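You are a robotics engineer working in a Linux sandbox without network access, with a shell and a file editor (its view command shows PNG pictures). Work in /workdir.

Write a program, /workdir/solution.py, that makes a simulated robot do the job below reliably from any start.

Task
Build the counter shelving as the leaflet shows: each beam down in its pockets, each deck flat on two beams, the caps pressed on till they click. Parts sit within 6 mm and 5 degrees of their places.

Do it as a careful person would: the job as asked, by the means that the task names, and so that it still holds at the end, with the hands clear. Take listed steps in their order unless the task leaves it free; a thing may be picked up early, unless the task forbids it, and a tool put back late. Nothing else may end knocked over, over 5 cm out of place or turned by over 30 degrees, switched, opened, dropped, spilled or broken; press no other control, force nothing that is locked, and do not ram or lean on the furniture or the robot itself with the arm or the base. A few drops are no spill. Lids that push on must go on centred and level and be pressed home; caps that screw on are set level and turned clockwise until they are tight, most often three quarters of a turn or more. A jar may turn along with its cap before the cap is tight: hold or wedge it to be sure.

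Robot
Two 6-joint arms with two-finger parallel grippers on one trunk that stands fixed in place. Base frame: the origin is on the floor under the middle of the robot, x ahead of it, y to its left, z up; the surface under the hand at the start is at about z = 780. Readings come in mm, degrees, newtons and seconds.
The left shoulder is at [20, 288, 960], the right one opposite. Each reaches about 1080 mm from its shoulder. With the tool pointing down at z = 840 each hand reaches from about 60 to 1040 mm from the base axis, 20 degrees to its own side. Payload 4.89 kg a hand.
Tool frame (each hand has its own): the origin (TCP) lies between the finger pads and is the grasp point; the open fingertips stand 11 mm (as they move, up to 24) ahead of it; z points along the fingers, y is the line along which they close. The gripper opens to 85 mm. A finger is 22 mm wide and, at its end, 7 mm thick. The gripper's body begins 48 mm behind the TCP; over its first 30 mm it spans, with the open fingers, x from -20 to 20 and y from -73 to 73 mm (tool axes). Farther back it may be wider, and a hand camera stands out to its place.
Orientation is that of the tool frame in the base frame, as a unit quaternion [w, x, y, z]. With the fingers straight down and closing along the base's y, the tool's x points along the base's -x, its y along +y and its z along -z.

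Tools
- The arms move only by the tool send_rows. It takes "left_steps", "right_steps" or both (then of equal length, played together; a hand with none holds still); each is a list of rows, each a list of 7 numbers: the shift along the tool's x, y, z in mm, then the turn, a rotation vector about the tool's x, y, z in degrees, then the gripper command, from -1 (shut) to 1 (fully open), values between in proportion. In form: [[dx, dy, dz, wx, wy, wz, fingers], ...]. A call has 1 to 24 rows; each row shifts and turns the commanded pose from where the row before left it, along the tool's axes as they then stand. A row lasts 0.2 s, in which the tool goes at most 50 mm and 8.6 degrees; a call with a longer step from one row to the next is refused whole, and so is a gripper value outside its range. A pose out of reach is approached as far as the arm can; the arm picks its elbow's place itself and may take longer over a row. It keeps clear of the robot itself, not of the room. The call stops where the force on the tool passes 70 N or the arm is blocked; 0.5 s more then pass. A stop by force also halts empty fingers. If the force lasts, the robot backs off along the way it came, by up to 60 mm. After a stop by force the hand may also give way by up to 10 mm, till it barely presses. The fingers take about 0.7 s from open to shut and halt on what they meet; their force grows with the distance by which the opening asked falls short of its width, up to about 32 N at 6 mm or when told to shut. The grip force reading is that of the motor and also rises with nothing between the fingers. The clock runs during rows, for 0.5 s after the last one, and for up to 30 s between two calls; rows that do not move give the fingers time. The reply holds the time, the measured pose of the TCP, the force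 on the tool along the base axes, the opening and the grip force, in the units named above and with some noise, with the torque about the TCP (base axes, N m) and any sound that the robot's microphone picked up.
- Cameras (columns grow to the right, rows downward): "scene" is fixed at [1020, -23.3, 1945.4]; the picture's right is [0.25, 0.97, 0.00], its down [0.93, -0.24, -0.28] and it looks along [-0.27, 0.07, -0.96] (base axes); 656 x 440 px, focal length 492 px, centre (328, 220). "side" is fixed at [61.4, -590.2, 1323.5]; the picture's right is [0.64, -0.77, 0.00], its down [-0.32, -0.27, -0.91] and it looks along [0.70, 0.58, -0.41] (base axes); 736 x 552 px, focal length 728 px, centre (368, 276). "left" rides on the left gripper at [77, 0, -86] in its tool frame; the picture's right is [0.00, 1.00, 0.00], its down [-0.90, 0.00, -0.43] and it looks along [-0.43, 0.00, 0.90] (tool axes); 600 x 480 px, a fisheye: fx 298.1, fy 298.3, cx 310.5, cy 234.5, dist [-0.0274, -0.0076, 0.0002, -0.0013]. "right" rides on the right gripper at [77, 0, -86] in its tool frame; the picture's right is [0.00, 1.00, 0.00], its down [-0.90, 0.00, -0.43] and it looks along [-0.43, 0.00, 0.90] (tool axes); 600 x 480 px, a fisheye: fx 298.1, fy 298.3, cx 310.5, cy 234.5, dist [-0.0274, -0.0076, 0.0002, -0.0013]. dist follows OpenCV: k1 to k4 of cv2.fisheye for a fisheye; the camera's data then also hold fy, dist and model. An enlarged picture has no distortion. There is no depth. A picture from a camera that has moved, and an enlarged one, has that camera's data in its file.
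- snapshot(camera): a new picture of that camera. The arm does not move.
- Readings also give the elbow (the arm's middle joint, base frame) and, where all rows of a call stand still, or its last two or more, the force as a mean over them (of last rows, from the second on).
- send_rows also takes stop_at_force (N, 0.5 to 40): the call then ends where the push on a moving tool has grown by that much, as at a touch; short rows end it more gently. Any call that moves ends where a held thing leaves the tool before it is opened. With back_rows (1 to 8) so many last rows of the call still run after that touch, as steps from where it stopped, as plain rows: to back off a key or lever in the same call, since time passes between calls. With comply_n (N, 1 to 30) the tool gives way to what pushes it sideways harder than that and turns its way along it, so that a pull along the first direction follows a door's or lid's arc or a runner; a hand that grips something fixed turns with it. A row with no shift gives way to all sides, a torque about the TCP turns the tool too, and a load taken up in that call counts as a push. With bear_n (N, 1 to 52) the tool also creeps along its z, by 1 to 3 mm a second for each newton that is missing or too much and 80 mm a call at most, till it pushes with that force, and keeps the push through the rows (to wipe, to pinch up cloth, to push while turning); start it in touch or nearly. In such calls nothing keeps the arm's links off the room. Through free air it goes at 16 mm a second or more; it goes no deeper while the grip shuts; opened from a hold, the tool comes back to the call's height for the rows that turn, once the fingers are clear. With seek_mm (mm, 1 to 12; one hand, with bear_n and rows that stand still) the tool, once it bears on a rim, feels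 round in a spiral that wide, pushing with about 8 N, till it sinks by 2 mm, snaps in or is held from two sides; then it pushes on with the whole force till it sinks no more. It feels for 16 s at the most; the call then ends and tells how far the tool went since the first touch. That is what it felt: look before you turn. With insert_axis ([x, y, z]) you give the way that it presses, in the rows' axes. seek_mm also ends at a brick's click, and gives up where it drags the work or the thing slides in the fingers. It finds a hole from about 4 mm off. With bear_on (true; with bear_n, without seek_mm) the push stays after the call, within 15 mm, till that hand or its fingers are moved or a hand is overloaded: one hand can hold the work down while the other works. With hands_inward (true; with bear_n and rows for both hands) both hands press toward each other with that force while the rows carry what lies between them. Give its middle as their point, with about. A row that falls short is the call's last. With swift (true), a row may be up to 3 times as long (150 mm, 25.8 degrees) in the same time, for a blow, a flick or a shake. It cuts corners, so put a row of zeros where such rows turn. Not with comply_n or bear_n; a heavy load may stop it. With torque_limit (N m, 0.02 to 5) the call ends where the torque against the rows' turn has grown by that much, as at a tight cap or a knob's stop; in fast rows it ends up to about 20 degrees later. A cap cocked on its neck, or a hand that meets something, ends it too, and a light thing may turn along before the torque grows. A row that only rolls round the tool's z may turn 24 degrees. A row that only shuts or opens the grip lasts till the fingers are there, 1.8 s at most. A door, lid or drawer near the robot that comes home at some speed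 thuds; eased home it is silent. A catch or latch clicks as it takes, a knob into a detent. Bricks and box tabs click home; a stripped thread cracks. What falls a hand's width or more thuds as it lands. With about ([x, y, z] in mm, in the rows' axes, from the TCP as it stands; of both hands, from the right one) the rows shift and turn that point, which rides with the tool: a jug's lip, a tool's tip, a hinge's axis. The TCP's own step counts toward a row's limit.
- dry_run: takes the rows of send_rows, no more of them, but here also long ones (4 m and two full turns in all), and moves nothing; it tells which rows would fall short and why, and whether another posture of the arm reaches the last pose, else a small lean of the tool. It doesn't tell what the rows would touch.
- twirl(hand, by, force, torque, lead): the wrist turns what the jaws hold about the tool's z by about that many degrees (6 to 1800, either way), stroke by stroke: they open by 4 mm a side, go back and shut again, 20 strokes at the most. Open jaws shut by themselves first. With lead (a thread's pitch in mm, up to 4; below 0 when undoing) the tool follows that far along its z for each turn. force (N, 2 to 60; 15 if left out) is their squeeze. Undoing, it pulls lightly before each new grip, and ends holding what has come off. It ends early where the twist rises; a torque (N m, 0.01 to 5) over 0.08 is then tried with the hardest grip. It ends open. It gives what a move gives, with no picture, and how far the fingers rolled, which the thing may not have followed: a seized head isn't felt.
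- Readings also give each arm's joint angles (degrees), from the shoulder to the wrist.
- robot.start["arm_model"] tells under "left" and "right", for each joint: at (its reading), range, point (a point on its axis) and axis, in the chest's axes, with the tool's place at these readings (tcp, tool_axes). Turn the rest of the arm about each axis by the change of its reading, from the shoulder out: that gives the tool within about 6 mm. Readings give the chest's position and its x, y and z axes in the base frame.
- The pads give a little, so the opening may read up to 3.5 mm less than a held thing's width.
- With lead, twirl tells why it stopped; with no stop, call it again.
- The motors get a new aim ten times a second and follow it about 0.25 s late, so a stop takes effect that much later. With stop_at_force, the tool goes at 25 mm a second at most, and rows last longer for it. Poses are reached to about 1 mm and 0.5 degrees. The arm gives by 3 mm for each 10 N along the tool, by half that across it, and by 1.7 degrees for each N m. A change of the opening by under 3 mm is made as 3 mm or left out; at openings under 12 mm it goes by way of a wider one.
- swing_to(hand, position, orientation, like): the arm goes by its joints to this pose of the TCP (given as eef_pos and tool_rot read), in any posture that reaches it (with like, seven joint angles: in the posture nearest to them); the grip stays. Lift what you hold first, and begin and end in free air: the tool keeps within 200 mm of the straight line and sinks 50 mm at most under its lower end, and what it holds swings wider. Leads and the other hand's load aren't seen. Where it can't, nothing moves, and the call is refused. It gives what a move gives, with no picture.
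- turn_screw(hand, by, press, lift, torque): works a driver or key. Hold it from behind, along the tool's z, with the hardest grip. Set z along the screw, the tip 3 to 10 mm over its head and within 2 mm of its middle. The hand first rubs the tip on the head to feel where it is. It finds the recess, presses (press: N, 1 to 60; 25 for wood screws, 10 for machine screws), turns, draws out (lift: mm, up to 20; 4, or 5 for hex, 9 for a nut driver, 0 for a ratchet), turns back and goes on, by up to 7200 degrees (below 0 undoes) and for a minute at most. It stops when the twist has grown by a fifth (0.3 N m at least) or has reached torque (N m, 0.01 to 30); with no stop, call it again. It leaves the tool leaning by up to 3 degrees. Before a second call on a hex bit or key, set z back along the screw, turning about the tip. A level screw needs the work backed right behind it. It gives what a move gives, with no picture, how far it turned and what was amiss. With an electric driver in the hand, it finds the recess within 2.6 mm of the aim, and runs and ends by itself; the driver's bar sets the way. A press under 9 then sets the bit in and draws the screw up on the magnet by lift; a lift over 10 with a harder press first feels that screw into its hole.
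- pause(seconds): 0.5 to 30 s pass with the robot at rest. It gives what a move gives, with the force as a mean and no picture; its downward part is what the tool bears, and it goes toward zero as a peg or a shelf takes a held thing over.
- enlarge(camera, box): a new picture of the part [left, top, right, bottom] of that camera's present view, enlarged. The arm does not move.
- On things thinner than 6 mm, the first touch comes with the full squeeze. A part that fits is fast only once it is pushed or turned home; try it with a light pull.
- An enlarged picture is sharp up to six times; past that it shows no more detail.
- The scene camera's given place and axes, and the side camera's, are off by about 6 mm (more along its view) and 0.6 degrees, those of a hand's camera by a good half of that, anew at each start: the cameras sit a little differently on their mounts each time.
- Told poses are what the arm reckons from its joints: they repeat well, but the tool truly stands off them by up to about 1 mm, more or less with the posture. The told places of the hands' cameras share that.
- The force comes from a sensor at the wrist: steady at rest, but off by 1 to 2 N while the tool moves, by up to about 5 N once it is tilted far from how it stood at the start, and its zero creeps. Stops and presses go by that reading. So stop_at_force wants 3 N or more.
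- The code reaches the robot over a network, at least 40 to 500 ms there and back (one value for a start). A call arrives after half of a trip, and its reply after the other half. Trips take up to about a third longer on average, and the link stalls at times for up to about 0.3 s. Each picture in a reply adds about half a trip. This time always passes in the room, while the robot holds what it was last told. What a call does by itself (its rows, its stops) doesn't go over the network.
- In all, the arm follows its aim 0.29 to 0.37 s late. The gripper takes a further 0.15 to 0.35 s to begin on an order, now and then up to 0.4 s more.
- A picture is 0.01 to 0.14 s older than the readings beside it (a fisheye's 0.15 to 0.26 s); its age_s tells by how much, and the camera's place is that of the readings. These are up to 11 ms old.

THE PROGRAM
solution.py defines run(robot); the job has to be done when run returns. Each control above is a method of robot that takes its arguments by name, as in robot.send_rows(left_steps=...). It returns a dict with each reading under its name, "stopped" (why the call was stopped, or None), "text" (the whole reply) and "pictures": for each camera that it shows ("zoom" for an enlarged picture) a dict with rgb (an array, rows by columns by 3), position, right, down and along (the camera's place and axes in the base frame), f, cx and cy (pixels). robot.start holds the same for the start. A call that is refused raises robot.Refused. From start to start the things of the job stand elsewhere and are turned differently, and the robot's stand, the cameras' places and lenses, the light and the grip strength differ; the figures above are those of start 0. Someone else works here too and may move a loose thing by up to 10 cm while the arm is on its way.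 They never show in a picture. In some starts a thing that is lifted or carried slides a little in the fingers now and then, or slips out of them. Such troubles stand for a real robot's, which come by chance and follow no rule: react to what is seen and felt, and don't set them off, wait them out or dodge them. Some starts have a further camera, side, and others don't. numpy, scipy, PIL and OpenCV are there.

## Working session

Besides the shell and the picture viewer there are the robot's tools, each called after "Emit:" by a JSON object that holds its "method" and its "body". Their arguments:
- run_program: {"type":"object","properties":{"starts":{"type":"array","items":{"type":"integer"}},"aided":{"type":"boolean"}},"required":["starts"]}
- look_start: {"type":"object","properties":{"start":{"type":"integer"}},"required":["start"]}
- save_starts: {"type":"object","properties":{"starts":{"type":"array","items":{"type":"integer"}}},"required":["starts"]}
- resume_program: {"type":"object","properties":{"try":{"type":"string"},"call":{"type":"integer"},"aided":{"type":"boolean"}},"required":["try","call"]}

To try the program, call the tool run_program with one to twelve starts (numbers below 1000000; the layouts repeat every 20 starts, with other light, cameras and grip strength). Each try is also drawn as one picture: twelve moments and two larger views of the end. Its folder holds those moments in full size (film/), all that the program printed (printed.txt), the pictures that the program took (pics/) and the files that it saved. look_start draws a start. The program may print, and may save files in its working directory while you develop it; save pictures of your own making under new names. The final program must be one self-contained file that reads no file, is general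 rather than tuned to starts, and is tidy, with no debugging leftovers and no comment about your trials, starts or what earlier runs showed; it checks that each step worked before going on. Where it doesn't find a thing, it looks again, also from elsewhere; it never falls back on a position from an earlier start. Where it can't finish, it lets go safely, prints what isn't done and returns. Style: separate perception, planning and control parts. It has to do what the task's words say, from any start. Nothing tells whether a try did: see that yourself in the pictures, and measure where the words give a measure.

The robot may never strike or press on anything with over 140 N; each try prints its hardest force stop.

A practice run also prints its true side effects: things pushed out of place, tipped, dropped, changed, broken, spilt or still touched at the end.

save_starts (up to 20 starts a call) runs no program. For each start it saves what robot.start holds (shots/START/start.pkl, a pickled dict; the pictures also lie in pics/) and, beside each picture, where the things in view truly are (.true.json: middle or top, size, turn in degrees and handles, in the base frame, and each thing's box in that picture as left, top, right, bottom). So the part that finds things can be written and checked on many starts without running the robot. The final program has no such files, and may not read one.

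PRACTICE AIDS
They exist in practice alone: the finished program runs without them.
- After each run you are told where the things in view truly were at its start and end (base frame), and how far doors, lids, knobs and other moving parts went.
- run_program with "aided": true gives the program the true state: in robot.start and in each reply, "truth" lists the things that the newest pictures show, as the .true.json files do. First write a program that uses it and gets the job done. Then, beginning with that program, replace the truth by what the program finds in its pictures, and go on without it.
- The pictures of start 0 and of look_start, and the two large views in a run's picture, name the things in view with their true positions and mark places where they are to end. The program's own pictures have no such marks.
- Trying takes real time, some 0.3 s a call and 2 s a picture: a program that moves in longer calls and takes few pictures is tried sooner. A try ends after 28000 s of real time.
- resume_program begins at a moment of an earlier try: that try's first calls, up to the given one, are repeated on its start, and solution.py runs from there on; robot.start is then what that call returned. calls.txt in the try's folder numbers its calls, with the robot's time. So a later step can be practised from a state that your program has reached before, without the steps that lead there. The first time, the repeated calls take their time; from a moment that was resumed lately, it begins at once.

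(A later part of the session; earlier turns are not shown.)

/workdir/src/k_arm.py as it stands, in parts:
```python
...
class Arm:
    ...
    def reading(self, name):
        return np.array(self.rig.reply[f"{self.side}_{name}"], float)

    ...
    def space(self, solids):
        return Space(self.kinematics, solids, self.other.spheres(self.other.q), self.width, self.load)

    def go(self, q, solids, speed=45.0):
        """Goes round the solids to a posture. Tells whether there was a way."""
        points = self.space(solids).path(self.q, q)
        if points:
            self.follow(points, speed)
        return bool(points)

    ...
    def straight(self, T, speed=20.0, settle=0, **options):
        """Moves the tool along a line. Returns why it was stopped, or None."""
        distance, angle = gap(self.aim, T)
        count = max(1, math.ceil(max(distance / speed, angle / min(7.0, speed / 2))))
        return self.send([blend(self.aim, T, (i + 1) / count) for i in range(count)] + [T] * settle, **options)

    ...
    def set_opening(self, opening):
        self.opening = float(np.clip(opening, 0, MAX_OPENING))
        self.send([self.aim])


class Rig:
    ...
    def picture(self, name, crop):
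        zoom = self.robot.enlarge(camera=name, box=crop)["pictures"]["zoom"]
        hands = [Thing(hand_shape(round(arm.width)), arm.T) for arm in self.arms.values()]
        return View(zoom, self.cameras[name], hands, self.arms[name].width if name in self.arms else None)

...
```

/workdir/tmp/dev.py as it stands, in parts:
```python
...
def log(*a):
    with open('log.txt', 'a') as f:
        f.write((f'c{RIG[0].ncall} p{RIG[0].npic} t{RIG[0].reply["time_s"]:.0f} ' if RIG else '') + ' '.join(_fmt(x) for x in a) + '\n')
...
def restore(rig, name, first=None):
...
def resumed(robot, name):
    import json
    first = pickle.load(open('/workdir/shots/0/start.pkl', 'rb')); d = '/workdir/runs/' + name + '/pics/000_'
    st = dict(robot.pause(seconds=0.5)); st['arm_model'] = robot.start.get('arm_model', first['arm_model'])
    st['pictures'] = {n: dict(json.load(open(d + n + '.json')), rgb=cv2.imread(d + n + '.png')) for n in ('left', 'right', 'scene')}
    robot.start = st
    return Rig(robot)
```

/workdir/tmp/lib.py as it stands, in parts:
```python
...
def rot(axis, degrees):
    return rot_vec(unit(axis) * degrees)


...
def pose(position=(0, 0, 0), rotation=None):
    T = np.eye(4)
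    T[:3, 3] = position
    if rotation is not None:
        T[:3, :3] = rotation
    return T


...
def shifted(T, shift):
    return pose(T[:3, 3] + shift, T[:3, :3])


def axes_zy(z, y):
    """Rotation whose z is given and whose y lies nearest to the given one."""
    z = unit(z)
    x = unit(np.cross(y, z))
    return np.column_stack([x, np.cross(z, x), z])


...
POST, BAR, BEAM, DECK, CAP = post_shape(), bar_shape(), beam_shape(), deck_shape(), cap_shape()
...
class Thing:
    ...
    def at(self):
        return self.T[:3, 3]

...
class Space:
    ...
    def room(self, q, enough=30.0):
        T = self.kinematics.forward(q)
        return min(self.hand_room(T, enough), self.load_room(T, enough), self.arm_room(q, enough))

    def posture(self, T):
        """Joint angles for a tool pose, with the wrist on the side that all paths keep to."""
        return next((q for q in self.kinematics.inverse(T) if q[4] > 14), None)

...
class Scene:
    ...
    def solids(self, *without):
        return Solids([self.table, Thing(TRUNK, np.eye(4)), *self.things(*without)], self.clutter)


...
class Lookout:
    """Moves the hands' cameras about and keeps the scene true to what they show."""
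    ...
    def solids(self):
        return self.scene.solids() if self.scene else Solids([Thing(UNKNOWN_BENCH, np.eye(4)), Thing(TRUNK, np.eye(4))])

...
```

```bash
cd /workdir && cat src/h_plans.py src/i_views.py src/k_arm.py src/m_watch.py
```

```text
# ---------------------------------------------------------------- planning: the scene and the places of the parts

TABLE = Shape("table", [block((BENCH_EDGE, 900), (-1300, 1300), (-400, -MAT_THICKNESS))])
TRUNK = Shape("trunk", [block((-200, 150), (-600, 600), (0, 830))])
ACROSS = rot(Z, 90)


class Scene:
    """What is known of the bench: the fixtures, the loose parts and the parts already built in."""

    def __init__(self, tray, stand, base):
        self.tray, self.stand, self.base = tray, stand, base
        self.table = Thing(TABLE, pose((*tray.at[:2], TABLE_Z + MAT_THICKNESS), tray.T[:3, :3]))
        self.loose, self.built, self.clutter = [], {}, None

    def things(self, *without):
        every = [self.tray, self.stand, self.base, *self.loose, *self.built.values()]
        return [thing for thing in every if thing and not any(thing is other for other in without)]

    def solids(self, *without):
        return Solids([self.table, Thing(TRUNK, np.eye(4)), *self.things(*without)], self.clutter)


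class Slot:
    """The place of one part in the shelving. i tells front (-1) or rear (1), j right (-1) or left (1)."""

    def __init__(self, shape, i=0, j=0, level=0):
        self.shape, self.i, self.j, self.level = shape, i, j, level
        floor = POCKET_FLOOR + level * LEVEL_PITCH
        height = {POST: POST_LENGTH / 2, BEAM: floor + BEAM_HEIGHT / 2, DECK: floor + BEAM_HEIGHT,
                  CAP: POST_LENGTH + CAP_ROOF - CAP_HEIGHT / 2}[shape]
        self.local = pose((i * SOCKET_X, j * SOCKET_Y, height), ACROSS)

    def __str__(self):
        words = [("front", "", "rear")[self.i + 1], ("right", "", "left")[self.j + 1], self.shape.kind]
        return " ".join(word for word in words if word) + (f" of level {self.level + 1}" if self.shape in (BEAM, DECK) else "")

    def routes(self):
        """Ways in, as shifts from the seat in the base plate's axes: from free air, over a hover, to the seat."""
        top = POST_LENGTH + 35 - self.local[2, 3]
        if self.shape is POST:
            return [[75 * Z, 41 * Z, 0 * Z]]
        if self.shape is DECK:
            return [[top * Z, 16 * Z, 0 * Z]]
        if self.shape is CAP:
            return [[65 * Z, 24 * Z, 0 * Z]]
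        inward, over = -self.i * X, 26 * Z
        return [[36 * inward + max(top, 50) * Z, 36 * inward + over, 15 * inward + over, over, 0 * Z],
                [-70 * inward + over, -15 * inward + over, over, 0 * Z]]


def leaflet():
    """The steps in the leaflet's order; the slots of one step may be filled in any order."""
    corners = [(1, 1), (1, -1), (-1, 1), (-1, -1)]
    steps = [[Slot(POST, i, j) for i, j in corners]]
    for level in range(3):
        steps += [[Slot(BEAM, i, 0, level) for i in (1, -1)], [Slot(DECK, 0, 0, level)]]
    return steps + [[Slot(CAP, i, j) for i, j in corners]]


# ---------------------------------------------------------------- planning: grasps

class Grasp:
    """A tool pose in a part's frame. A skew grasp turns the part as the fingers shut, to end as held."""

    def __init__(self, T, width, cost, spot, held=None, opening=None):
        self.T, self.width, self.cost, self.spot = T, width, cost, spot
        self.held = inv(T) if held is None else held
        self.opening = opening or width + 16

    def skewed(self, axis, degrees):
        about = pose(self.spot) @ pose(rotation=rot(axis, degrees)) @ pose(-self.spot)
        opening = self.opening + 24 * math.tan(math.radians(abs(degrees)))
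        return Grasp(about @ self.T, self.width, self.cost + 10 + abs(degrees), self.spot, self.held, opening)


def pinches(closing, width, approaches, spots, bites, tilts, cost=0.0):
    """Grasps whose pads reach a bite (mm) beyond a spot, for each tilt in the plane of the pads."""
    for approach, spot, bite, tilt, roll in itertools.product(approaches, spots, bites, tilts, (1, -1)):
        z = rot(closing, tilt) @ approach
        tip = spot + (bite - 11 * abs(math.sin(math.radians(tilt)))) * approach
        yield Grasp(pose(tip - fingertip(width) * z, axes_zy(z, roll * closing)), width,
                    cost + 0.6 * (max(bites) - bite) + 0.05 * np.linalg.norm(spot) + 0.03 * abs(tilt), spot)


def both(*values):
    return sorted({sign * value for value in values for sign in (1, -1)})


@functools.lru_cache(None)
def grasps_of(shape):
    if shape is POST:
        spots, tilts = [z * Z for z in (-116, -100, -84, -26, -12, 50, 64, 117)], both(0, 15, 30, 42, 54)
        grasps = [*pinches(X, 20, (Y, -Y), spots, (5, 10), tilts),
                  *pinches(Y, 14, (X, -X), spots + [z * Z for z in (-55, 20, 95)], (3, 9), tilts),
                  *pinches(X, 20, [-Z], [125 * Z], [18], both(0, 15, 30)),
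                  *pinches(Y, 14, [-Z], [125 * Z], [30], both(0, 15, 30, 45), -6)]
    elif shape is BEAM:
        spots = [x * X for x in both(0, 12, 24, 45, 70)]
        grasps = [*pinches(Y, 8, [-Z], spots, (1, 7), both(0, 12, 24, 40)),
                  *pinches(Y, 8, [Z], spots, (1, 7), both(0, 24)),
                  *pinches(Z, 22, (Y, -Y), spots, (2.5, 7), both(0, 12, 24), 10)]
    elif shape is DECK:
        grasps = [*pinches(X, 5, [-Z], [(0, y, 17) for y in both(0, 12, 24)], [9], both(0, 10, 20, 32, 45))]
    else:
        tilts = both(0, 15, 30, 45)
        grasps = [*pinches(Y, 20, (Z, -Z), [0 * Z], [5], tilts), *pinches(Y, 20, (X, -X), [0 * Z], (3, 9), tilts),
                  *pinches(X, 26, (Z, -Z), [0 * Z], [5], tilts, 2), *pinches(X, 26, (Y, -Y), [0 * Z], [6], tilts, 2),
                  *pinches(Z, 18, (X, -X, Y, -Y), [0 * Z], [6], tilts, 8)]
    own = Solids([Thing(shape, np.eye(4))])
    return [g for g in grasps if own.clearance(moved(g.T, hand_spheres(g.width + 4))) > 1.2]


@functools.lru_cache(None)
def skew_grasps_of(shape):
    length = Z if shape is POST else X
    skews = [g.skewed(axis, degrees) for g in grasps_of(shape) for degrees in both(15, 30)
             for axis in (length, np.cross(length, g.T[:3, 1])) if abs(g.T[:3, 1] @ length) < 0.5]
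    own = Solids([Thing(shape, np.eye(4))])
    return [g for g in skews if own.clearance(moved(g.T, hand_spheres(round(g.opening)))) > 2.5]


SIGHTS = {POST: [(0, 0, -110), (0, 0, -80)], BEAM: [(s * 98, 0, 8) for s in (-1, 1)],
          DECK: [(s * 40, t * 44, 4) for s in (-1, 1) for t in (-1, 1)], CAP: [(0, 0, -30)]}


def sight_cost(shape, grasp):
    """Nothing if the hand's camera sees the end of the held part that has to be guided."""
    points = apply(grasp.held, SIGHTS[shape])
    local = apply(inv(CAMERA_MOUNT), points)
    off = np.degrees(np.arctan2(np.linalg.norm(local[:, :2] * (0.8, 1), axis=1), local[:, 2]))
    off[Solids([Thing(hand_shape(grasp.width), np.eye(4))]).hide(CAMERA_MOUNT[:3, 3], points)] = 90
    return float(np.clip(np.sort(off)[0 if shape is BEAM else len(off) // 2] - 33, 0, 25))


class Pick:
    """A way to take a part: the arm, the grasp, and the tool's poses before, at and after it."""

    def __init__(self, arm, part, grasp, back, cost):
        self.arm, self.part, self.grasp, self.back, self.cost = arm, part, grasp, back, cost
        self.lifts = None

    @property
    def T(self):
        return self.part.T @ self.grasp.T


class Placing:
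    """A way to put a held part down: the part's poses along the route, and the slot if it has one."""

    def __init__(self, poses, cost, slot=None):
        self.poses, self.cost, self.slot = poses, cost, slot


def comfort_cost(q, kinematics):
    """Grows as a posture nears a joint's end, the stretched elbow or the wrist's dead point."""
    margin = np.minimum(q - kinematics.LOW, kinematics.HIGH - q)
    margin[4] = min(margin[4], q[4] - 14)
    return float(np.maximum(12 - margin, 0).sum())


def room_cost(room):
    return 1.5 * max(7 - room, 0) + 4 * max(2.5 - room, 0)


class Planner:
    """Chooses grasps and routes for one part among the other things of the scene."""

    def __init__(self, scene, part):
        self.scene, self.part = scene, part
        self.solids = scene.solids(part)
        self.near = Solids([t for t in scene.things(part) if t is not scene.tray] + [Thing(FITTINGS, scene.tray.T)], scene.clutter)
        self.floor = Solids([scene.table, Thing(MATS, scene.tray.T)])

    def space(self, arm, opening, load=None):
        return Space(arm.kinematics, self.solids, arm.parked_other, opening, load)

    def hand_room(self, T, opening):
        """The hand's clearance, where a finger's width over the table is as good as plenty."""
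        hand = moved(T, hand_spheres(round(opening)))
        low = self.floor.clearance(hand, 10)
        return min(self.near.clearance(hand, 10), 10 if low > 1 else low - 1)

    def picks(self, arms, grasps):
        """The grasps that an arm can reach and shut, cheapest first."""
        found = []
        for grasp in grasps:
            T = self.part.T @ grasp.T
            if T[2, 2] > 0.1 or T[2, 3] - 100 * T[2, 2] < TABLE_Z + 40:
                continue
            postures = [(arm, self.space(arm, 0).posture(T)) for arm in arms]
            postures = [(arm, q) for arm, q in postures if q is not None]
            room = self.hand_room(T, grasp.opening) if postures else -1
            room = min(room, self.hand_room(T, grasp.width)) if room > 0.5 else room
            if room > 0.5:
                cost = grasp.cost + room_cost(room) + 8 * max(0.6 + T[2, 2], 0)
                found += [Pick(arm, self.part, grasp, None, cost + comfort_cost(q, arm.kinematics)) for arm, q in postures]
        return sorted(found, key=lambda pick: pick.cost)

    def complete(self, pick):
        """Finds the way to the grasp and the way out with the part. Tells whether there are such."""
        if pick.lifts is None:
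            space, T = self.space(pick.arm, pick.grasp.opening), pick.T
            ways = [-T[:3, 2], unit(Z - T[:3, 2] - (Z @ T[:3, 1]) * T[:3, 1])]
            pick.back = next((70 * way for way in ways if self.passable(space, [T, shifted(T, 70 * way)], pick.grasp.opening, 0.5)), None)
            pick.lifts = [] if pick.back is None else self.way_out(pick)
        return bool(pick.lifts)

    def passable(self, space, poses, opening, need, load_need=None):
        """Whether the arm can follow straight lines through tool poses with that much room."""
        for A, B in zip(poses, poses[1:]):
            postures = space.line(A, B, 12.0)
            if postures is None or min(space.arm_room(q) for q in postures[::3] + postures[-1:]) < 3:
                return False
            for t in np.linspace(0, 1, len(postures)):
                T = blend(A, B, t)
                if self.hand_room(T, opening) < need or load_need is not None and t > 0 and space.load_room(T, 5) < load_need:
                    return False
        return True

    def way_out(self, pick):
        """Tool poses that bring the part from where it lies into free air."""
        T, grasp = pick.T, pick.grasp
        space = self.space(pick.arm, grasp.width, Thing(self.part.shape, grasp.held))
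        need = min(space.load_room(T), 0) - 0.7
        if need < -9:
            return []
        home = unit((pick.arm.shoulder - T[:3, 3]) * (1, 1, 0))
        along = (T @ grasp.held)[:3, 2 if self.part.shape is POST else 0]
        along = along * np.sign(along @ (T[:3, 3] - (T @ grasp.held)[:3, 3] - 100 * T[:3, 2]))
        routes = [[60 * Z], [15 * Z, 60 * Z + 25 * home], [10 * Z, 50 * Z + 60 * home]]
        for far in (30, 70, 120, 180, 250):
            for way in (along, home, -Y, Y, unit(home - Y), unit(home + Y)):
                routes += [[up * Z, up * Z + far * way, 60 * Z + far * way + 20 * home] for up in (4, 18, 45)]
        for route in routes:
            poses = [shifted(T, shift) for shift in route]
            if space.load_room(poses[-1], 10) > 8 and all(space.load_room(P, 5) > need for P in poses) \
                    and self.passable(space, [T, *poses], grasp.width, 0.3, need):
                pick.cost += 0.04 * np.linalg.norm(route[-1])
                return poses
        return []

    def placing(self, arm, grasp, poses, cost, slot=None):
        """The placing through these poses of the part, if hand and arm have room for it; else None."""
        tools, opening = [P @ inv(grasp.held) for P in poses], grasp.width + 12
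        space = self.space(arm, opening)
        q = space.posture(tools[-1])
        room = -1 if q is None else self.hand_room(tools[-1], opening)
        if room < 1 or not self.passable(space, tools, grasp.width, 2.0 if slot else 0.5):
            return None
        if not self.passable(space, [tools[-1], tools[-1] @ pose(-30 * Z)], opening, 1):
            return None
        return Placing(poses, cost + room_cost(room) + comfort_cost(q, arm.kinematics), slot)

    def insertions(self, arm, grasp, slots):
        base = self.scene.base.T
        for rank, slot in enumerate(slots):
            for symmetry, route in itertools.product(slot.shape.symmetries, slot.routes()):
                poses = [base @ shifted(slot.local, shift) @ symmetry for shift in route]
                placing = self.placing(arm, grasp, poses, 7 * rank + sight_cost(slot.shape, grasp), slot)
                if placing:
                    yield placing

    def direct(self, picks, slots):
        """The best pair of a pick and an insertion with the same grasp, or None."""
        best, lowest = None, np.inf
        for pick in sorted(picks, key=lambda pick: pick.cost + sight_cost(self.part.shape, pick.grasp)):
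            if pick.cost + sight_cost(self.part.shape, pick.grasp) >= lowest:
                break
            placing = min(self.insertions(pick.arm, pick.grasp, slots), key=lambda p: p.cost, default=None)
            if placing and pick.cost + placing.cost < lowest and self.complete(pick):
                best, lowest = (pick, placing), pick.cost + placing.cost
        return best


# ---------------------------------------------------------------- planning: viewpoints

# For the left hand, mirrored for the right: the eye, the place on the bench that it looks at, and its roll.
OVERVIEW = [((640, -40, 1180), (790, 240), 45), ((660, 110, 1170), (790, 100), 0), ((690, 420, 1170), (820, 380), -5),
            ((760, 660, 1140), (830, 350), -60), ((870, 540, 1150), (990, 210), -65), ((780, 280, 1200), (970, 260), 0)]
OVERVIEW_CROP, BENCH_MIDDLE = [130, 5, 490, 355], 75.0
VIEW_DISTANCE = {"post": 230.0, "beam": 200.0, "deck": 210.0, "cap": 170.0}


def camera_aim(eye, target, roll):
    """The tool pose that puts the hand's camera at eye, with the target clear of the fingers."""
    z = unit(np.subtract(target, eye))
    y = unit(np.cross(z, rot(Z, roll) @ Y))
    return pose(eye, np.column_stack([np.cross(y, z), y, z]) @ rot(X, -13)) @ inv(CAMERA_MOUNT)


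def overview_postures(space, side):
    s = 1 if side == "left" else -1
    for (x, y, z), (target_x, target_y), roll in OVERVIEW:
        T = camera_aim((x, BENCH_MIDDLE + s * y, z), (target_x, BENCH_MIDDLE + s * target_y, TABLE_Z + 10), s * roll)
        postures = (space.posture(shifted(T, back * unit((-1, 0.3 * s, 0)))) for back in (0, 30, 60, 100))
        yield from itertools.islice((q for q in postures if q is not None and q[2] > 20), 1)


def viewpoints(space, start, points, hiders, distance, eyes=()):
    """Postures from which the hand's camera sees most of the points from a new side, best first, with their costs."""
    target, options = points.mean(0), []
    for height, bearing, far in itertools.product((82, 65, 48, 32, 20), range(0, 360, 30), (0, 70, 150)):
        way = rot(Z, bearing) @ rot(Y, -height) @ X
        eye = target + (distance + far) * way
        seen = 1 - hiders.hide(eye, points).mean()
        cost = 100 * (1 - seen) + 0.12 * far + 0.3 * max(60 - height, 0)
        cost += sum(1.2 * max(32 - angle_between(way, other - target), 0) for other in eyes)
        for roll in (-90, -45, 0, 45, 90) if seen > 0.1 else ():
            q = space.posture(camera_aim(eye, target, roll))
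            if q is not None:
                options.append((cost + 0.02 * sweep(start, q) + comfort_cost(q, space.kinematics), q))
    return ((cost, q) for cost, q in sorted(options, key=lambda option: option[0]) if space.room(q) > 14)


# ---------------------------------------------------------------- control: arms and cameras

class Trouble(Exception):
    """A step didn't go as planned."""


class Arm:
    """Turns tool poses into rows, and keeps track of the commanded pose and of what the hand holds."""

    def __init__(self, rig, side):
        self.rig, self.side = rig, side
        self.kinematics = Kinematics(side, rig.robot.start)
        self.aim, self.opening, self.load = self.T, min(self.width, MAX_OPENING), None
        self.shoulder = self.kinematics.base * self.kinematics.flip
        resting = pose((400, 450 if side == "left" else -450, TABLE_Z + 370), np.diag([-1.0, 1.0, -1.0]))
        self.resting = next(q for q in self.kinematics.inverse(resting) if q[4] > 0)

    def reading(self, name):
        return np.array(self.rig.reply[f"{self.side}_{name}"], float)

    @property
    def T(self):
        w, x, y, z = self.reading("tool_rot")
        return pose(self.reading("eef_pos"), Rotation.from_quat([x, y, z, w]).as_matrix())

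    @property
    def q(self):
        return self.reading("joint angles")[[0, 1, 3, 4, 5, 6]]

    @property
    def force(self):
        return self.reading("ft_force")

    @property
    def width(self):
        return float(self.reading("grip_width"))

    @property
    def other(self):
        return self.rig.arms["left" if self.side == "right" else "right"]

    def held(self):
        return Thing(self.load.shape, self.T @ self.load.T)

    def spheres(self, q):
        T, joints = self.kinematics.chain(q)
        return np.vstack([*link_spheres(joints), moved(T, hand_spheres(round(MAX_OPENING))[::4])])

    def parked_other(self):
        return self.other.spheres(self.other.resting)

    def space(self, solids):
        return Space(self.kinematics, solids, self.other.spheres(self.other.q), self.width, self.load)

    def go(self, q, solids, speed=45.0):
        """Goes round the solids to a posture. Tells whether there was a way."""
        points = self.space(solids).path(self.q, q)
        if points:
            self.follow(points, speed)
        return bool(points)

    def park(self, solids):
        if sweep(self.q, self.resting) > 30 and not self.go(self.resting, solids):
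            raise Trouble(f"the {self.side} arm has no way back")

    def send(self, poses, **options):
        """Goes through the poses, a row each. Returns why it was stopped, or None."""
        fingers = 2 * self.opening / MAX_OPENING - 1
        for first in range(0, len(poses), 24):
            chunk = [self.aim, *poses[first:first + 24]]
            steps = [inv(a) @ b for a, b in zip(chunk, chunk[1:])]
            rows = [[*np.round(s[:3, 3], 3).tolist(), *np.round(turn_of(s[:3, :3]), 4).tolist(), fingers] for s in steps]
            stopped = self.rig.call("send_rows", **{self.side + "_steps": rows}, **options)["stopped"]
            self.aim = self.T if stopped else chunk[-1]
            if stopped:
                return stopped
        return None

    def follow(self, points, speed=45.0, settle=2):
        """Moves through postures, easing in and out. speed is in mm per row."""
        fine = [self.kinematics.forward(a + (b - a) * t) for a, b in zip(points, points[1:])
                for t in np.linspace(0, 1, 2 + int(sweep(a, b) / 4))[1:]]
        steps = [gap(a, b) for a, b in zip([self.aim] + fine, fine)]
        rows = np.cumsum([max(d / speed, a / min(7.4, speed / 3)) for d, a in steps])
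        marks = np.r_[0.5, np.linspace(0.5, rows[-1] - 0.4, 1 + math.ceil(max(rows[-1] - 0.9, 0)))[1:]]
        poses = [fine[min(i, len(fine) - 1)] for i in np.searchsorted(rows, marks)] + [fine[-1]] * (1 + settle)
        stopped = self.send(poses)
        if stopped:
            raise Trouble(f"the {self.side} arm was stopped: {stopped}")
        if gap(self.T, self.aim)[0] > 3:
            self.aim = self.T

    def straight(self, T, speed=20.0, settle=0, **options):
        """Moves the tool along a line. Returns why it was stopped, or None."""
        distance, angle = gap(self.aim, T)
        count = max(1, math.ceil(max(distance / speed, angle / min(7.0, speed / 2))))
        return self.send([blend(self.aim, T, (i + 1) / count) for i in range(count)] + [T] * settle, **options)

    def rest(self, rows=3):
        self.send([self.aim] * rows)

    def set_opening(self, opening):
        self.opening = float(np.clip(opening, 0, MAX_OPENING))
        self.send([self.aim])


class Rig:
    """The robot's arms and cameras, and its latest readings."""

    def __init__(self, robot):
        self.robot, self.reply = robot, robot.start
        self.arms = {side: Arm(self, side) for side in ("right", "left")}
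        self.cameras = {name: Camera(p) for name, p in robot.start["pictures"].items()}

    def call(self, control, **arguments):
        try:
            self.reply = getattr(self.robot, control)(**arguments)
        except self.robot.Refused as refusal:
            raise Trouble(f"{control} was refused: {refusal}") from refusal
        return self.reply

    def picture(self, name, crop):
        zoom = self.robot.enlarge(camera=name, box=crop)["pictures"]["zoom"]
        hands = [Thing(hand_shape(round(arm.width)), arm.T) for arm in self.arms.values()]
        return View(zoom, self.cameras[name], hands, self.arms[name].width if name in self.arms else None)

    def picture_of(self, arm, points, least=100):
        camera = self.cameras[arm.side]
        return self.picture(arm.side, camera.crop(apply(inv(arm.T @ CAMERA_MOUNT @ camera.correction), points), least))


# ---------------------------------------------------------------- control: keeping the scene up to date

COUNTS = {POST: 4, BEAM: 6, DECK: 3, CAP: 4}
UNKNOWN_BENCH = Shape("bench", [block((560, 1500), (-1200, 1200), (0, TABLE_Z + 265))])


class Lookout:
    """Moves the hands' cameras about and keeps the scene true to what they show."""

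    def __init__(self, rig):
        self.rig, self.scene = rig, None

    def solids(self):
        return self.scene.solids() if self.scene else Solids([Thing(UNKNOWN_BENCH, np.eye(4)), Thing(TRUNK, np.eye(4))])

    def overview(self, sides=("right", "left")):
        views = []
        for arm in (self.rig.arms[side] for side in sides):
            arm.other.park(self.solids())
            for q in overview_postures(arm.space(self.solids()), arm.side):
                if arm.go(q, self.solids()):
                    views.append(self.rig.picture(arm.side, OVERVIEW_CROP))
        return views

    def survey(self):
        """Calibrates the cameras and finds everything on the bench."""
        for arm in self.rig.arms.values():
            arm.straight(shifted(arm.aim, max(TABLE_Z + 370 - arm.aim[2, 3], 0) * Z), 40.0)
        views = self.overview()
        calibrate(views)
        learn_table_tone(views)
        stand = find_stand(views)
        known = [stand] if stand else []
        tray = find_tray(views, known)
        base = tray and find_base(views, known, shifted(tray.T, PLATE_THICKNESS * Z))
        if not base:
            raise Trouble("the base plate wasn't found")
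        scene = Scene(tray, stand, base)
        for shape in COUNTS:
            scene.loose += find_parts(shape, views, scene.things(), COUNTS[shape])
        scene.clutter, self.scene = Clutter(views, scene.things(), tray), scene

    def missing(self, shape):
        return COUNTS[shape] - sum(thing.shape is shape for thing in self.scene.things())

    def view(self, arms, points, distance, earlier=(), subject=None):
        """A picture of some points from the best new side that one of the arms can reach, or None."""
        hiders, options = Solids(self.scene.things(subject)), []
        for arm in arms:
            space = Space(arm.kinematics, self.solids(), arm.parked_other, arm.opening, arm.load)
            found = viewpoints(space, arm.q, points, hiders, distance, [view.eye for view in earlier])
            options += [(cost, arm, q) for cost, q in itertools.islice(found, 3)]
        for _, arm, q in sorted(options, key=lambda option: option[0]):
            arm.other.park(self.solids())
            if arm.go(q, self.solids()):
                return self.rig.picture_of(arm, np.vstack([points + 28 * corner for corner in CORNER_SIGNS]))
        return None

    def views(self, arms, points, distance, count, subject=None):
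        views = []
        for _ in range(count):
            views += filter(None, [self.view(arms, points, distance, views, subject)])
        return views

    def inspect(self, part, arm):
        """Looks closely at a loose part. Tells whether it lies where it was thought to."""
        points = part.spheres()[::1 + len(part.shape.spheres) // 24, :3]
        views = self.views([arm], points, VIEW_DISTANCE[part.shape.kind], 2, part)
        others = self.scene.things(part)
        tries = [fit(part, views, others), fit_part(part.shape, part.T, views, others)]
        merits = [merit(tried, views, others) for tried in tries]
        log("inspect", part.shape.kind, part.at, merits, [gap(t.T, part.T) for t in tries])
        if max(merits) > 0.45:
            part.T = tries[int(merits[1] > merits[0] + 0.01)].T
            self.refresh(views, part)
            return True
        self.scene.loose.remove(part)
        self.search_near(part.at, part.shape, views)
        return False

    def refresh(self, views, *without):
        """Fits the loose parts that these views show well, and forgets those that have gone."""
        for part in [part for part in self.scene.loose if not any(part is other for other in without)]:
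            others = self.scene.things(part)
            shown = [len(s.edges) for s in sightings_of(part, views, others)]
            if sum(shown) > 0.3 * len(part.shape.edges):
                fitted = fit(part, views, others, slack=np.array([3.0, 3.0, 3.0, 4.0, 4.0, 4.0]))
                if fitted.score > 0.55 and len(shown) > 1:
                    part.T = fitted.T
                elif fitted.score < 0.35 and colour_share(part, views, others) < 0.4:
                    log("gone", part.shape.kind, part.at, fitted.score)
                    self.scene.loose.remove(part)

    def search_near(self, place, shape, views=()):
        """Looks for missing parts within a good hand's length of a place."""
        points = place * (1, 1, 0) + sheet((-150, 150), (-150, 150), 75) + (TABLE_Z + 30) * Z
        views = [*views, *self.views(list(self.rig.arms.values()), points, 330.0, 3)]
        self.refresh(views)
        low, high = np.maximum(place - 260, BENCH[0]), np.minimum(place + 260, BENCH[1])
        for kind in sorted(COUNTS, key=lambda kind: kind is not shape):
            if self.missing(kind) > 0:
                self.scene.loose += find_parts(kind, views, self.scene.things(), self.missing(kind),
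                                               np.r_[low[:2], TABLE_Z], np.r_[high[:2], TABLE_Z + 63])
```

```bash
cd /workdir && cat tmp/dev.py tmp/e5.py tmp/plan0.py tmp/data.py tmp/build.sh tmp/lib.sh tmp/t20.py; ls runs/013_start0 runs/013_start0/*/ | head -60; cat runs/013_start0/log.txt | tail -20
```

```text
import pickle, os, time
LOG = []
def _fmt(v):
    if isinstance(v, np.ndarray) and v.shape == (4, 4): return _fmt(np.r_[v[:3, 3], turn_of(v[:3, :3])])
    if isinstance(v, (np.ndarray, list, tuple)): return '[' + ' '.join(_fmt(x) for x in v) + ']'
    if isinstance(v, (float, np.floating)): return f'{v:.2f}' if abs(v) < 10 else f'{v:.1f}'
    return str(v)
RIG = []
def log(*a):
    with open('log.txt', 'a') as f:
        f.write((f'c{RIG[0].ncall} p{RIG[0].npic} t{RIG[0].reply["time_s"]:.0f} ' if RIG else '') + ' '.join(_fmt(x) for x in a) + '\n')
_init, _call, _pic = Rig.__init__, Rig.call, Rig.picture
def _i(s, robot):
    s.ncall = s.npic = 0
    _init(s, robot); RIG[:] = [s]
def _c(s, control, **k):
    s.ncall += 1; r = _call(s, control, **k)
    snd = [l for l in r['text'].split('\n') if 'sound' in l.lower() or 'heard' in l.lower()]
    if snd or r['stopped']: log('   reply', r['stopped'], snd)
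    return r
def _p(s, name, crop):
    s.ncall += 1; s.npic += 1; v = _pic(s, name, crop)
    pickle.dump((name, v.opening, [b.T for b in v.blockers], [a.width for a in s.arms.values()]), open(f'v{s.npic:03d}.pkl', 'wb'))
    return v
Rig.__init__, Rig.call, Rig.picture = _i, _c, _p
SHAPES = {s.kind: s for s in (POST, BEAM, DECK, CAP, BASE, TRAY, STAND)}
def dump(rig, scene, name='state.pkl', clutter=False):
    pickle.dump({'cams': {n: (c.correction, c.table_tone) for n, c in rig.cameras.items()},
                 'things': [t and (t.shape.kind, t.T) for t in [scene.tray, scene.stand, scene.base] + scene.loose],
                 'built': [((s.shape.kind, s.i, s.j, s.level), t.T) for s, t in scene.built.items()],
                 'clutter': scene.clutter.distance.astype(np.float16) if clutter else None}, open(name, 'wb'))
def restore(rig, name, first=None):
    d = pickle.load(open(name, 'rb'))
    for n, (c, t) in d['cams'].items():
        if rig and n in rig.cameras: rig.cameras[n].correction, rig.cameras[n].table_tone = c, t
    th = [t and Thing(SHAPES[t[0]], t[1]) for t in d['things']]
    sc = Scene(*th[:3]); sc.loose = th[3:]; sc.clutter = Clutter.__new__(Clutter)
    sc.clutter.distance = (pickle.load(open(first, 'rb')) if first else d)['clutter'].astype(np.float32)
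    sc.built = {Slot(SHAPES[k], i, j, l): Thing(SHAPES[k], T) for (k, i, j, l), T in d['built']}
    return sc
def resumed(robot, name):
    import json
    first = pickle.load(open('/workdir/shots/0/start.pkl', 'rb')); d = '/workdir/runs/' + name + '/pics/000_'
    st = dict(robot.pause(seconds=0.5)); st['arm_model'] = robot.start.get('arm_model', first['arm_model'])
    st['pictures'] = {n: dict(json.load(open(d + n + '.json')), rgb=cv2.imread(d + n + '.png')) for n in ('left', 'right', 'scene')}
    robot.start = st
    return Rig(robot)

def run(robot):
    rig=resumed(robot,'011_start0')
    lk=Lookout(rig); sc=lk.scene=restore(rig,'/workdir/runs/011_start0/state1.pkl')
    arm=rig.arms['right']
    post=max((t for t in sc.loose if t.shape is POST),key=lambda t:t.at[1])
    ax=post.T[:3,2]*np.sign(post.T[0,2]); P=post.at+35*ax+7*Z
    z=rot(Z,60)@rot(Y,43)@X; R=axes_zy(z,np.cross(z,Z))
    if R[2,0]<0: R=R@rot(Z,180)
    T=pose(P-(24.3*z-11*R[:,0]),R); arm.set_opening(0)
    sp=arm.space(sc.solids()); q=sp.posture(shifted(T,20*Z)); log('q',q,sp.room(q))
    log(arm.go(q,sc.solids())); log('f',arm.force)
    s=arm.straight(shifted(T,-6*Z),3,stop_at_force=5); log(s,arm.T[:3,3]-T[:3,3],arm.force,rig.reply['text'])
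    arm.rest(3); log(arm.T[:3,3]-T[:3,3],arm.force)
    rig.picture('scene',[220,170,370,290])
    for i in range(4):
        s=arm.straight(shifted(arm.aim,np.array([-2,-40,0])),8); log(s,arm.T[:3,3]-T[:3,3],arm.force,arm.reading('wrist_torque'))
        rig.picture('scene',[220,170,370,290])
from data import *
from t13 import SH
START=pickle.load(open('/workdir/shots/0/start.pkl','rb'))
class A:
    def __init__(s,side):
        s.side=side; s.kinematics=Kinematics(side,START); s.shoulder=s.kinematics.base*s.kinematics.flip
    def parked(s):
        T=pose((400,-450*s.kinematics.flip[1],1150),np.diag([-1.,1,-1])); q=next(q for q in s.kinematics.inverse(T) if q[4]>14)
        return np.vstack([*link_spheres(s.kinematics.chain(q)[1]),moved(T,hand_spheres(85))[::4]])
ARMS=[A('right'),A('left')]
ARMS[0].parked_other,ARMS[1].parked_other=ARMS[1].parked(),ARMS[0].parked()
def scene_of(k):
    f=f'cal/c{k}.pkl'
    W=[Thing(SH[a],T,s) for a,T,s in pickle.load(open(f'cal/w{k}.pkl','rb'))]
    W=[t for t in W if t.at[0]>560]
    if not os.path.exists(f):
        views,truth,cams=load(k); learn_table_tone(views); pickle.dump((Clutter(views,W,W[1]),truth),open(f,'wb'))
    sc=Scene(W[1],W[0],W[2]); sc.loose=W[3:]; sc.clutter,truth=pickle.load(open(f,'rb'))
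    for x in truth:
        if 'ving post' in x['name'] and min(np.linalg.norm(t.at-x['centre']) for t in sc.loose)>20:
            sc.loose.append(Thing(POST,pose(x['centre'],rot(Z,x['yaw']+90)@LYING_POST)))
    return sc
def say(t):
    R=t.T[:3,:3]; return f'{t.at.round().astype(int)} az{math.degrees(math.atan2(R[1,2],R[0,2])):.0f} el{math.degrees(math.asin(R[2,2])):.0f} roll{math.degrees(math.asin(min(1,abs(R[2,0])))):.0f}'
def job(k):
    sc=scene_of(k); msg=f'== {k} stand pitch {turn_of(sc.stand.T[:3,:3])[1]:.0f} y{sc.stand.at[1]:.0f}\n'; slots=leaflet()[0]
    while slots:
        opts=[]; t0=time.time()
        for p in [t for t in sc.loose if t.shape is POST]:
            pl=Planner(sc,p); d=pl.direct(pl.picks(ARMS,grasps_of(POST)),slots)
            if d: opts.append(d)
        if not opts: break
        pick,pc=min(opts,key=lambda d:d[0].cost+d[1].cost); g=pick.grasp
        msg+=f'  {say(pick.part)} {pick.arm.side} w{g.width} z{g.spot[2]:.0f} tilt{math.degrees(math.asin(-g.T[2,2])):.0f} -> {pc.slot} cost {pick.cost:.0f}+{pc.cost:.0f} lifts{len(pick.lifts)} {time.time()-t0:.0f}s\n'
        sc.loose.remove(pick.part); slots.remove(pc.slot); sc.built[pc.slot]=Thing(POST,pc.poses[-1])
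    for p in [t for t in sc.loose if t.shape is POST]:
        t0=time.time(); pl=Planner(sc,p); a=pl.picks(ARMS,grasps_of(POST)); b=pl.picks(ARMS,skew_grasps_of(POST))
        msg+=f'  LEFT {say(p)} picks {len(a)} ok {sum(pl.complete(x) for x in a[:8])} skew {len(b)} ok {sum(pl.complete(x) for x in b[:8])} {time.time()-t0:.0f}s\n'
    return msg
if __name__=='__main__':
    from multiprocessing import Pool
    cv2.setNumThreads(1); t0=time.time(); print([len(grasps_of(s)) for s in(POST,BEAM,DECK,CAP)],len(skew_grasps_of(POST)),time.time()-t0)
    for m in Pool(2).imap(job,[int(a) for a in sys.argv[1:]] or [k for k in KS if k!=14]): print(m,end='',flush=True)
import os,sys,glob,json,pickle,time
os.system('/workdir/tmp/lib.sh'); sys.path.insert(0,'/workdir/tmp')
from lib import *
from mont import mont
np.set_printoptions(precision=2,suppress=True,linewidth=170)
def folder(k): return sorted(glob.glob(f'/workdir/runs/0[01][019]_start{k}'))[-1]
def pic(f):
    p=json.load(open(f.replace('.png','.json'))); p['rgb']=cv2.imread(f)[:,:,::-1].copy(); return p
KS=list(range(20))
def load(k,cal=True):
    d=folder(k)
    cams={n:Camera(pic(f'{d}/pics/000_{n}.png')) for n in('right','left')}
    meta=pickle.load(open(d+'/survey.pkl','rb'))
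    views=[View(pic(f),cams[s],[Thing(hand_shape(85),T) for T in Ts],o) for f,(s,o,Ts) in zip(sorted(glob.glob(d+'/pics/*zoom.png')),meta)]
    truth={}
    for t in pickle.load(open(d+'/truth.pkl','rb')):
        for x in t or []: truth[(x['name'],tuple(x['centre']))]=x
    if cal:
        f=f'/workdir/tmp/cal/{k}.pkl'
        if not os.path.exists(f):
            calibrate(views); os.makedirs('/workdir/tmp/cal',exist_ok=True); pickle.dump({n:c.correction for n,c in cams.items()},open(f,'wb'))
        for n,c in pickle.load(open(f,'rb')).items(): cams[n].correction=c
    return views,list(truth.values()),cams
def vec(T): return np.r_[T[:3,3],turn_of(T[:3,:3])]
def draw(view,things,others=(),scale=1,img=None):
    im=cv2.resize(view.rgb[:,:,::-1],None,fx=scale,fy=scale,interpolation=cv2.INTER_CUBIC) if img is None else img
    for t in things:
        s=Sighting(view,t,Solids([t,*[o for o in others if o is not t],*view.blockers]))
        if not len(s.edges): continue
        s.match(t.T,1)
        for p,w,o in zip(view.project(s.points)[0],s.weight,s.offset):
            g=w*np.exp(-0.5*(o/(1.8*math.hypot(.25,.6*s.pixel)))**2)
            cv2.circle(im,tuple((((p+.5)*scale-.5)*16).round().astype(int)),16,(0,int(255*g),int(255*(1-g))),-1,cv2.LINE_AA,4)
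    return im
def wire(view,things,scale=1,img=None,col=(255,255,0)):
    im=cv2.resize(view.rgb[:,:,::-1],None,fx=scale,fy=scale,interpolation=cv2.INTER_CUBIC) if img is None else img
    for t in things:
        for s in t.shape.solids:
            uv,d=view.project(apply(t.T,s))
            if d.min()<15 or np.abs(uv).max()>1e4: continue
            uv=(((uv+.5)*scale-.5)*16).round().astype(np.int32)
            for f in FACE_CORNERS: cv2.polylines(im,[uv[list(f)]],True,col,1,cv2.LINE_AA,4)
    return im
def ortho(views,z,x0,x1,y0,y1,res=1.0,grid=50):
    xs=np.arange(x1,x0,-res); ys=np.arange(y1,y0,-res)
    P=np.stack([*np.meshgrid(xs,ys,indexing='ij'),np.full((len(xs),len(ys)),z)],-1); st=[]
    for v in views:
        uv,d=v.project(P); im=sample(v.rgb.astype(np.float32),uv)
        m=v.contains(uv)&(sample(cv2.dilate(v.covered(v.blockers),np.ones((9,9),np.uint8)),uv)==0)&(d>50)
        im[~m]=np.nan; st.append(im)
    import warnings
    with warnings.catch_warnings():
        warnings.simplefilter('ignore'); im=np.nan_to_num(np.nanmedian(st,0))
    im=np.clip((im/255)**0.7*300,0,255).astype(np.uint8)[:,:,::-1].copy()
    if grid:
        for x in np.arange(math.ceil(x0/grid)*grid,x1,grid):
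            r=int((x1-x)/res); im[r:r+1,::4]=(0,255,255); cv2.putText(im,str(int(x)),(2,r-2),0,.45,(0,0,255),1)
        for y in np.arange(math.ceil(y0/grid)*grid,y1,grid):
            c=int((y1-y)/res); im[::4,c:c+1]=(0,255,255); cv2.putText(im,str(int(y)),(c+2,im.shape[0]-4),0,.45,(0,0,255),1)
    return im
def refine(factory,p,cases,rounds=4,fixed=(),slack=FREE,reach0=(6,3,1.5,1)):
    """cases: list of [views,T,others]"""
    p=np.array(p,float)
    for it in range(rounds):
        sh=factory(p); sh2=[factory(p+1e-4*e) for e in np.eye(len(p))]
        H=np.eye(len(p))*.01; g=np.zeros(len(p)); sc=[]
        sh.edges=np.c_[sh.edges,np.arange(len(sh.edges))]
        for c in cases:
            t=fit(Thing(sh,c[1]),c[0],c[2],reach0 if it<2 else (2,1),slack); sc.append(t.score)
            if t.score<.15: continue
            c[1]=t.T; S=sightings_of(t,c[0],c[2]); reach=reach0[0] if it==0 else 3 if it==1 else 1.5
            for s in S: s.match(t.T,reach)
            off=np.concatenate([s.offset for s in S]); w=np.concatenate([s.weight for s in S])/(1+(off/max(reach/2.5,.7))**2)**2
            G=np.vstack([s.gradient for s in S])@t.T[:3,:3]; idx=np.concatenate([s.edges[:,20] for s in S]).astype(int)
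            Jp=np.stack([(G*(q.edges[idx,:3]-sh.edges[idx,:3])).sum(1)/1e-4 for q in sh2],1)
            Jt=np.vstack([s.jacobian(t.at) for s in S]); Jt=np.hstack([Jt[:,:3]@t.T[:3,:3],Jt[:,3:]@t.T[:3,:3]])
            P=np.linalg.solve((Jt.T*w)@Jt+np.diag(slack**-2.),(Jt.T*w)); Jr=Jp-Jt@(P@Jp); r=off-Jt@(P@off)
            H+=(Jr.T*w)@Jr; g+=(Jr.T*w)@r
        for i in fixed: H[i,i]+=1e9
        p=p+np.linalg.solve(H,g); print(p,round(np.mean(sc),3),round(np.min(sc),2))
    return p
def centre(truth):
    b=np.array([x['centre'] for x in truth if 'beam' in x['name']])
    return np.array([50*round((np.median(b[:,0])-698)/70)+658,50*round((np.median(b[:,1])+330)/50),0.])
#!/bin/bash
# usage: build.sh extra.py ...   (concatenates src + extras into solution.py)
cd /workdir; cat src/*.py "$@" > solution.py; python3 -m py_compile solution.py
#!/bin/bash
# builds tmp/lib.py (all sources) for offline tests without touching solution.py
cd /workdir; cat src/*.py > tmp/lib.py
from plan0 import *
rng=np.random.default_rng(0)
def make(post,x):
    s,az,pitch,roll=x
    P=apply(post.T,(0,0,s)); P[2]+=7 if abs(post.T[2,0])<.7 else 10
    z=rot(Z,az)@rot(Y,pitch)@X; R=axes_zy(z,rot(Z,az)@Y)
    if (rot(Z,az)@X+Z)@R[:,0]<0: R=R@rot(Z,180)
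    R=R@rot(Z,roll)
    tips=np.array([(a,b,24.3) for a in(-11,11) for b in(-6.6,6.6)])@R.T; low=tips[tips[:,2]<tips[:,2].min()+1].mean(0)
    return pose(P-low,R)
def job(k):
    sc=scene_of(k); posts=[t for t in sc.loose if t.shape is POST]
    p=max(posts,key=lambda t:t.at[1] if t.at[0]>920 else -999); sc.loose=[t for t in sc.loose if t.shape is not POST]+[p]
    pl=Planner(sc,p); arm=ARMS[0]; sp=pl.space(arm,0); res={1:[],-1:[]}
    for i in range(40000):
        x=rng.uniform((-120,0,10,-100),(120,120,80,100)); T=make(p,x)
        for q in arm.kinematics.inverse(T):
            if abs(q[4])<14: continue
            hand=moved(T,hand_spheres(0)); r=pl.near.clearance(hand,15)
            if r>-3 and pl.floor.clearance(hand)>2: res[int(np.sign(q[4]))].append((min(r,sp.arm_room(q)),*x,q[2]))
    msg=f"{k} {say(p)} sy {sc.stand.at[1]:.0f}"
    for sg in(1,-1):
        a=np.array(sorted(res[sg],reverse=True)).reshape(-1,6); g=a[a[:,0]>3]
        msg+=f'\n   sign {sg} n>3: {len(g)}'+(f' s {g[:,1].min():.0f}..{g[:,1].max():.0f}' if len(g) else '')+(f' best {a[0].round(0)}' if len(a) else '')
    return msg
from multiprocessing import Pool
for m in Pool(2).imap(job,[k for k in KS if k not in(14,18)]): print(m,flush=True)
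runs/013_start0:
calls.txt
film
film.png
log.txt
pics
printed.txt
solution.py
v001.pkl
v002.pkl
v003.pkl
v004.pkl
v005.pkl

runs/013_start0/film/:
00_80s.png
01_80s.png
02_87s.png
03_87s.png
04_87s.png
05_93s.png
06_93s.png
07_99s.png
08_99s.png
09_99s.png
10_102s.png
11_102s.png

runs/013_start0/pics/:
044_zoom.json
044_zoom.png
051_zoom.json
051_zoom.png
054_zoom.json
054_zoom.png
056_zoom.json
056_zoom.png
059_zoom.json
059_zoom.png
061_zoom.json
061_zoom.png
left_gripper_force: 0.0
left_joint angles: [-28.4, -24.5, 0.0, 107.9, 83.7, 89.9, -28.4]
left_elbow: [-92.1, 329.9, 1347.1]
right_eef_pos: [1006.5, -21.6, 820.0]
right_tool_rot: [-0.203, 0.793, 0.46, 0.344]
right_ft_force: [1.3, -0.7, -0.5]
right_wrist_torque: [0.25, 0.03, 0.08]
right_grip_width: 0.0
right_gripper_force: 24.3
right_joint angles: [7.2, 80.7, 0.0, 23.8, 137.2, 54.0, 137.9]
right_elbow: [475.0, -360.1, 1029.0]
right joints allow a turn about the tool's z of: [30.0, -310.0]
chest position: [0.0, 0.0, 959.9]
chest axes: [[1.0, 0.0, 0.0], [0.0, 1.0, 0.0], [0.0, 0.0, 1.0]]
stopped in row 9 (right hand): the force on the tool changed by as much as was asked; the commanded pose now lies on the row's line, as far along as the tool got
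c4 p0 t91 [0.17 -0.16 0.04] [0.80 -1.20 -1.00]
c6 p1 t93 None [-1.83 -40.1 0.34] [1.20 -0.60 -1.40] [0.23 0.09 0.10]
c8 p2 t96 None [-4.53 -79.4 0.54] [0.60 -0.30 -1.30] [0.16 0.04 0.03]
c10 p3 t99 None [-6.13 -119.9 1.14] [0.50 -0.20 -0.60] [0.22 0.03 0.04]
c12 p4 t101 None [-8.33 -159.8 2.14] [1.10 0.10 0.00] [0.15 0.12 0.07]
```

View /workdir/runs/013_start0/film.png

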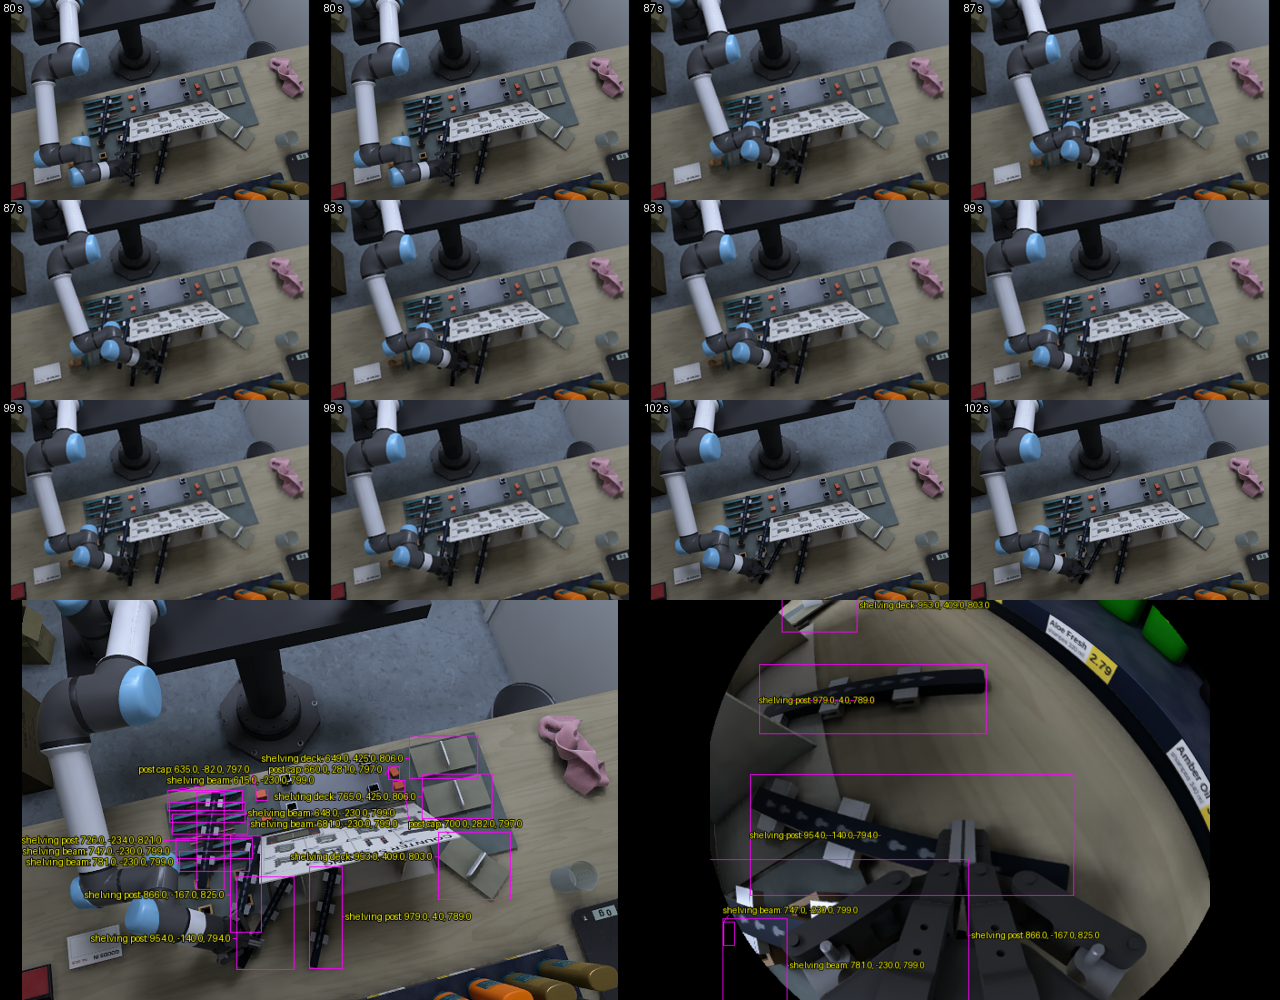

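```bash
cd /workdir && cat > tmp/e5.py <<'EOF'

def run(robot):
    rig=resumed(robot,'011_start0')
    lk=Lookout(rig); sc=lk.scene=restore(rig,'/workdir/runs/011_start0/state1.pkl')
    arm=rig.arms['right']
    post=max((t for t in sc.loose if t.shape is POST),key=lambda t:t.at[1])
    ax=post.T[:3,2]*np.sign(post.T[0,2]); P=post.at+35*ax+7*Z
    z=rot(Z,60)@rot(Y,43)@X; R=axes_zy(z,np.cross(z,Z))
    if R[2,0]<0: R=R@rot(Z,180)
    T=pose(P-(24.3*z-11*R[:,0]),R); arm.set_opening(0)
    sp=arm.space(sc.solids()); q=sp.posture(shifted(T,20*Z)); log('q',q,sp.room(q))
    log(arm.go(q,sc.solids())); log('f',arm.force)
    s=arm.straight(shifted(T,-6*Z),3,stop_at_force=5); log(s,arm.T[:3,3]-T[:3,3],arm.force,list(rig.reply.keys()))
    for k in range(2):
        arm.straight(shifted(arm.aim,-1.5*Z),3,settle=3); log('press',arm.T[:3,3]-T[:3,3],arm.force)
    rig.picture('scene',[220,170,370,290])
    for i in range(4):
        s=arm.straight(shifted(arm.aim,np.array([0,-18,0])),6); log(s,arm.T[:3,3]-T[:3,3],arm.force,arm.reading('wrist_torque'))
        rig.picture('scene',[220,170,370,290])
    arm.straight(shifted(arm.aim,30*Z),10)
EOF
tmp/build.sh tmp/dev.py tmp/e5.py
```

```text
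(no output)
```

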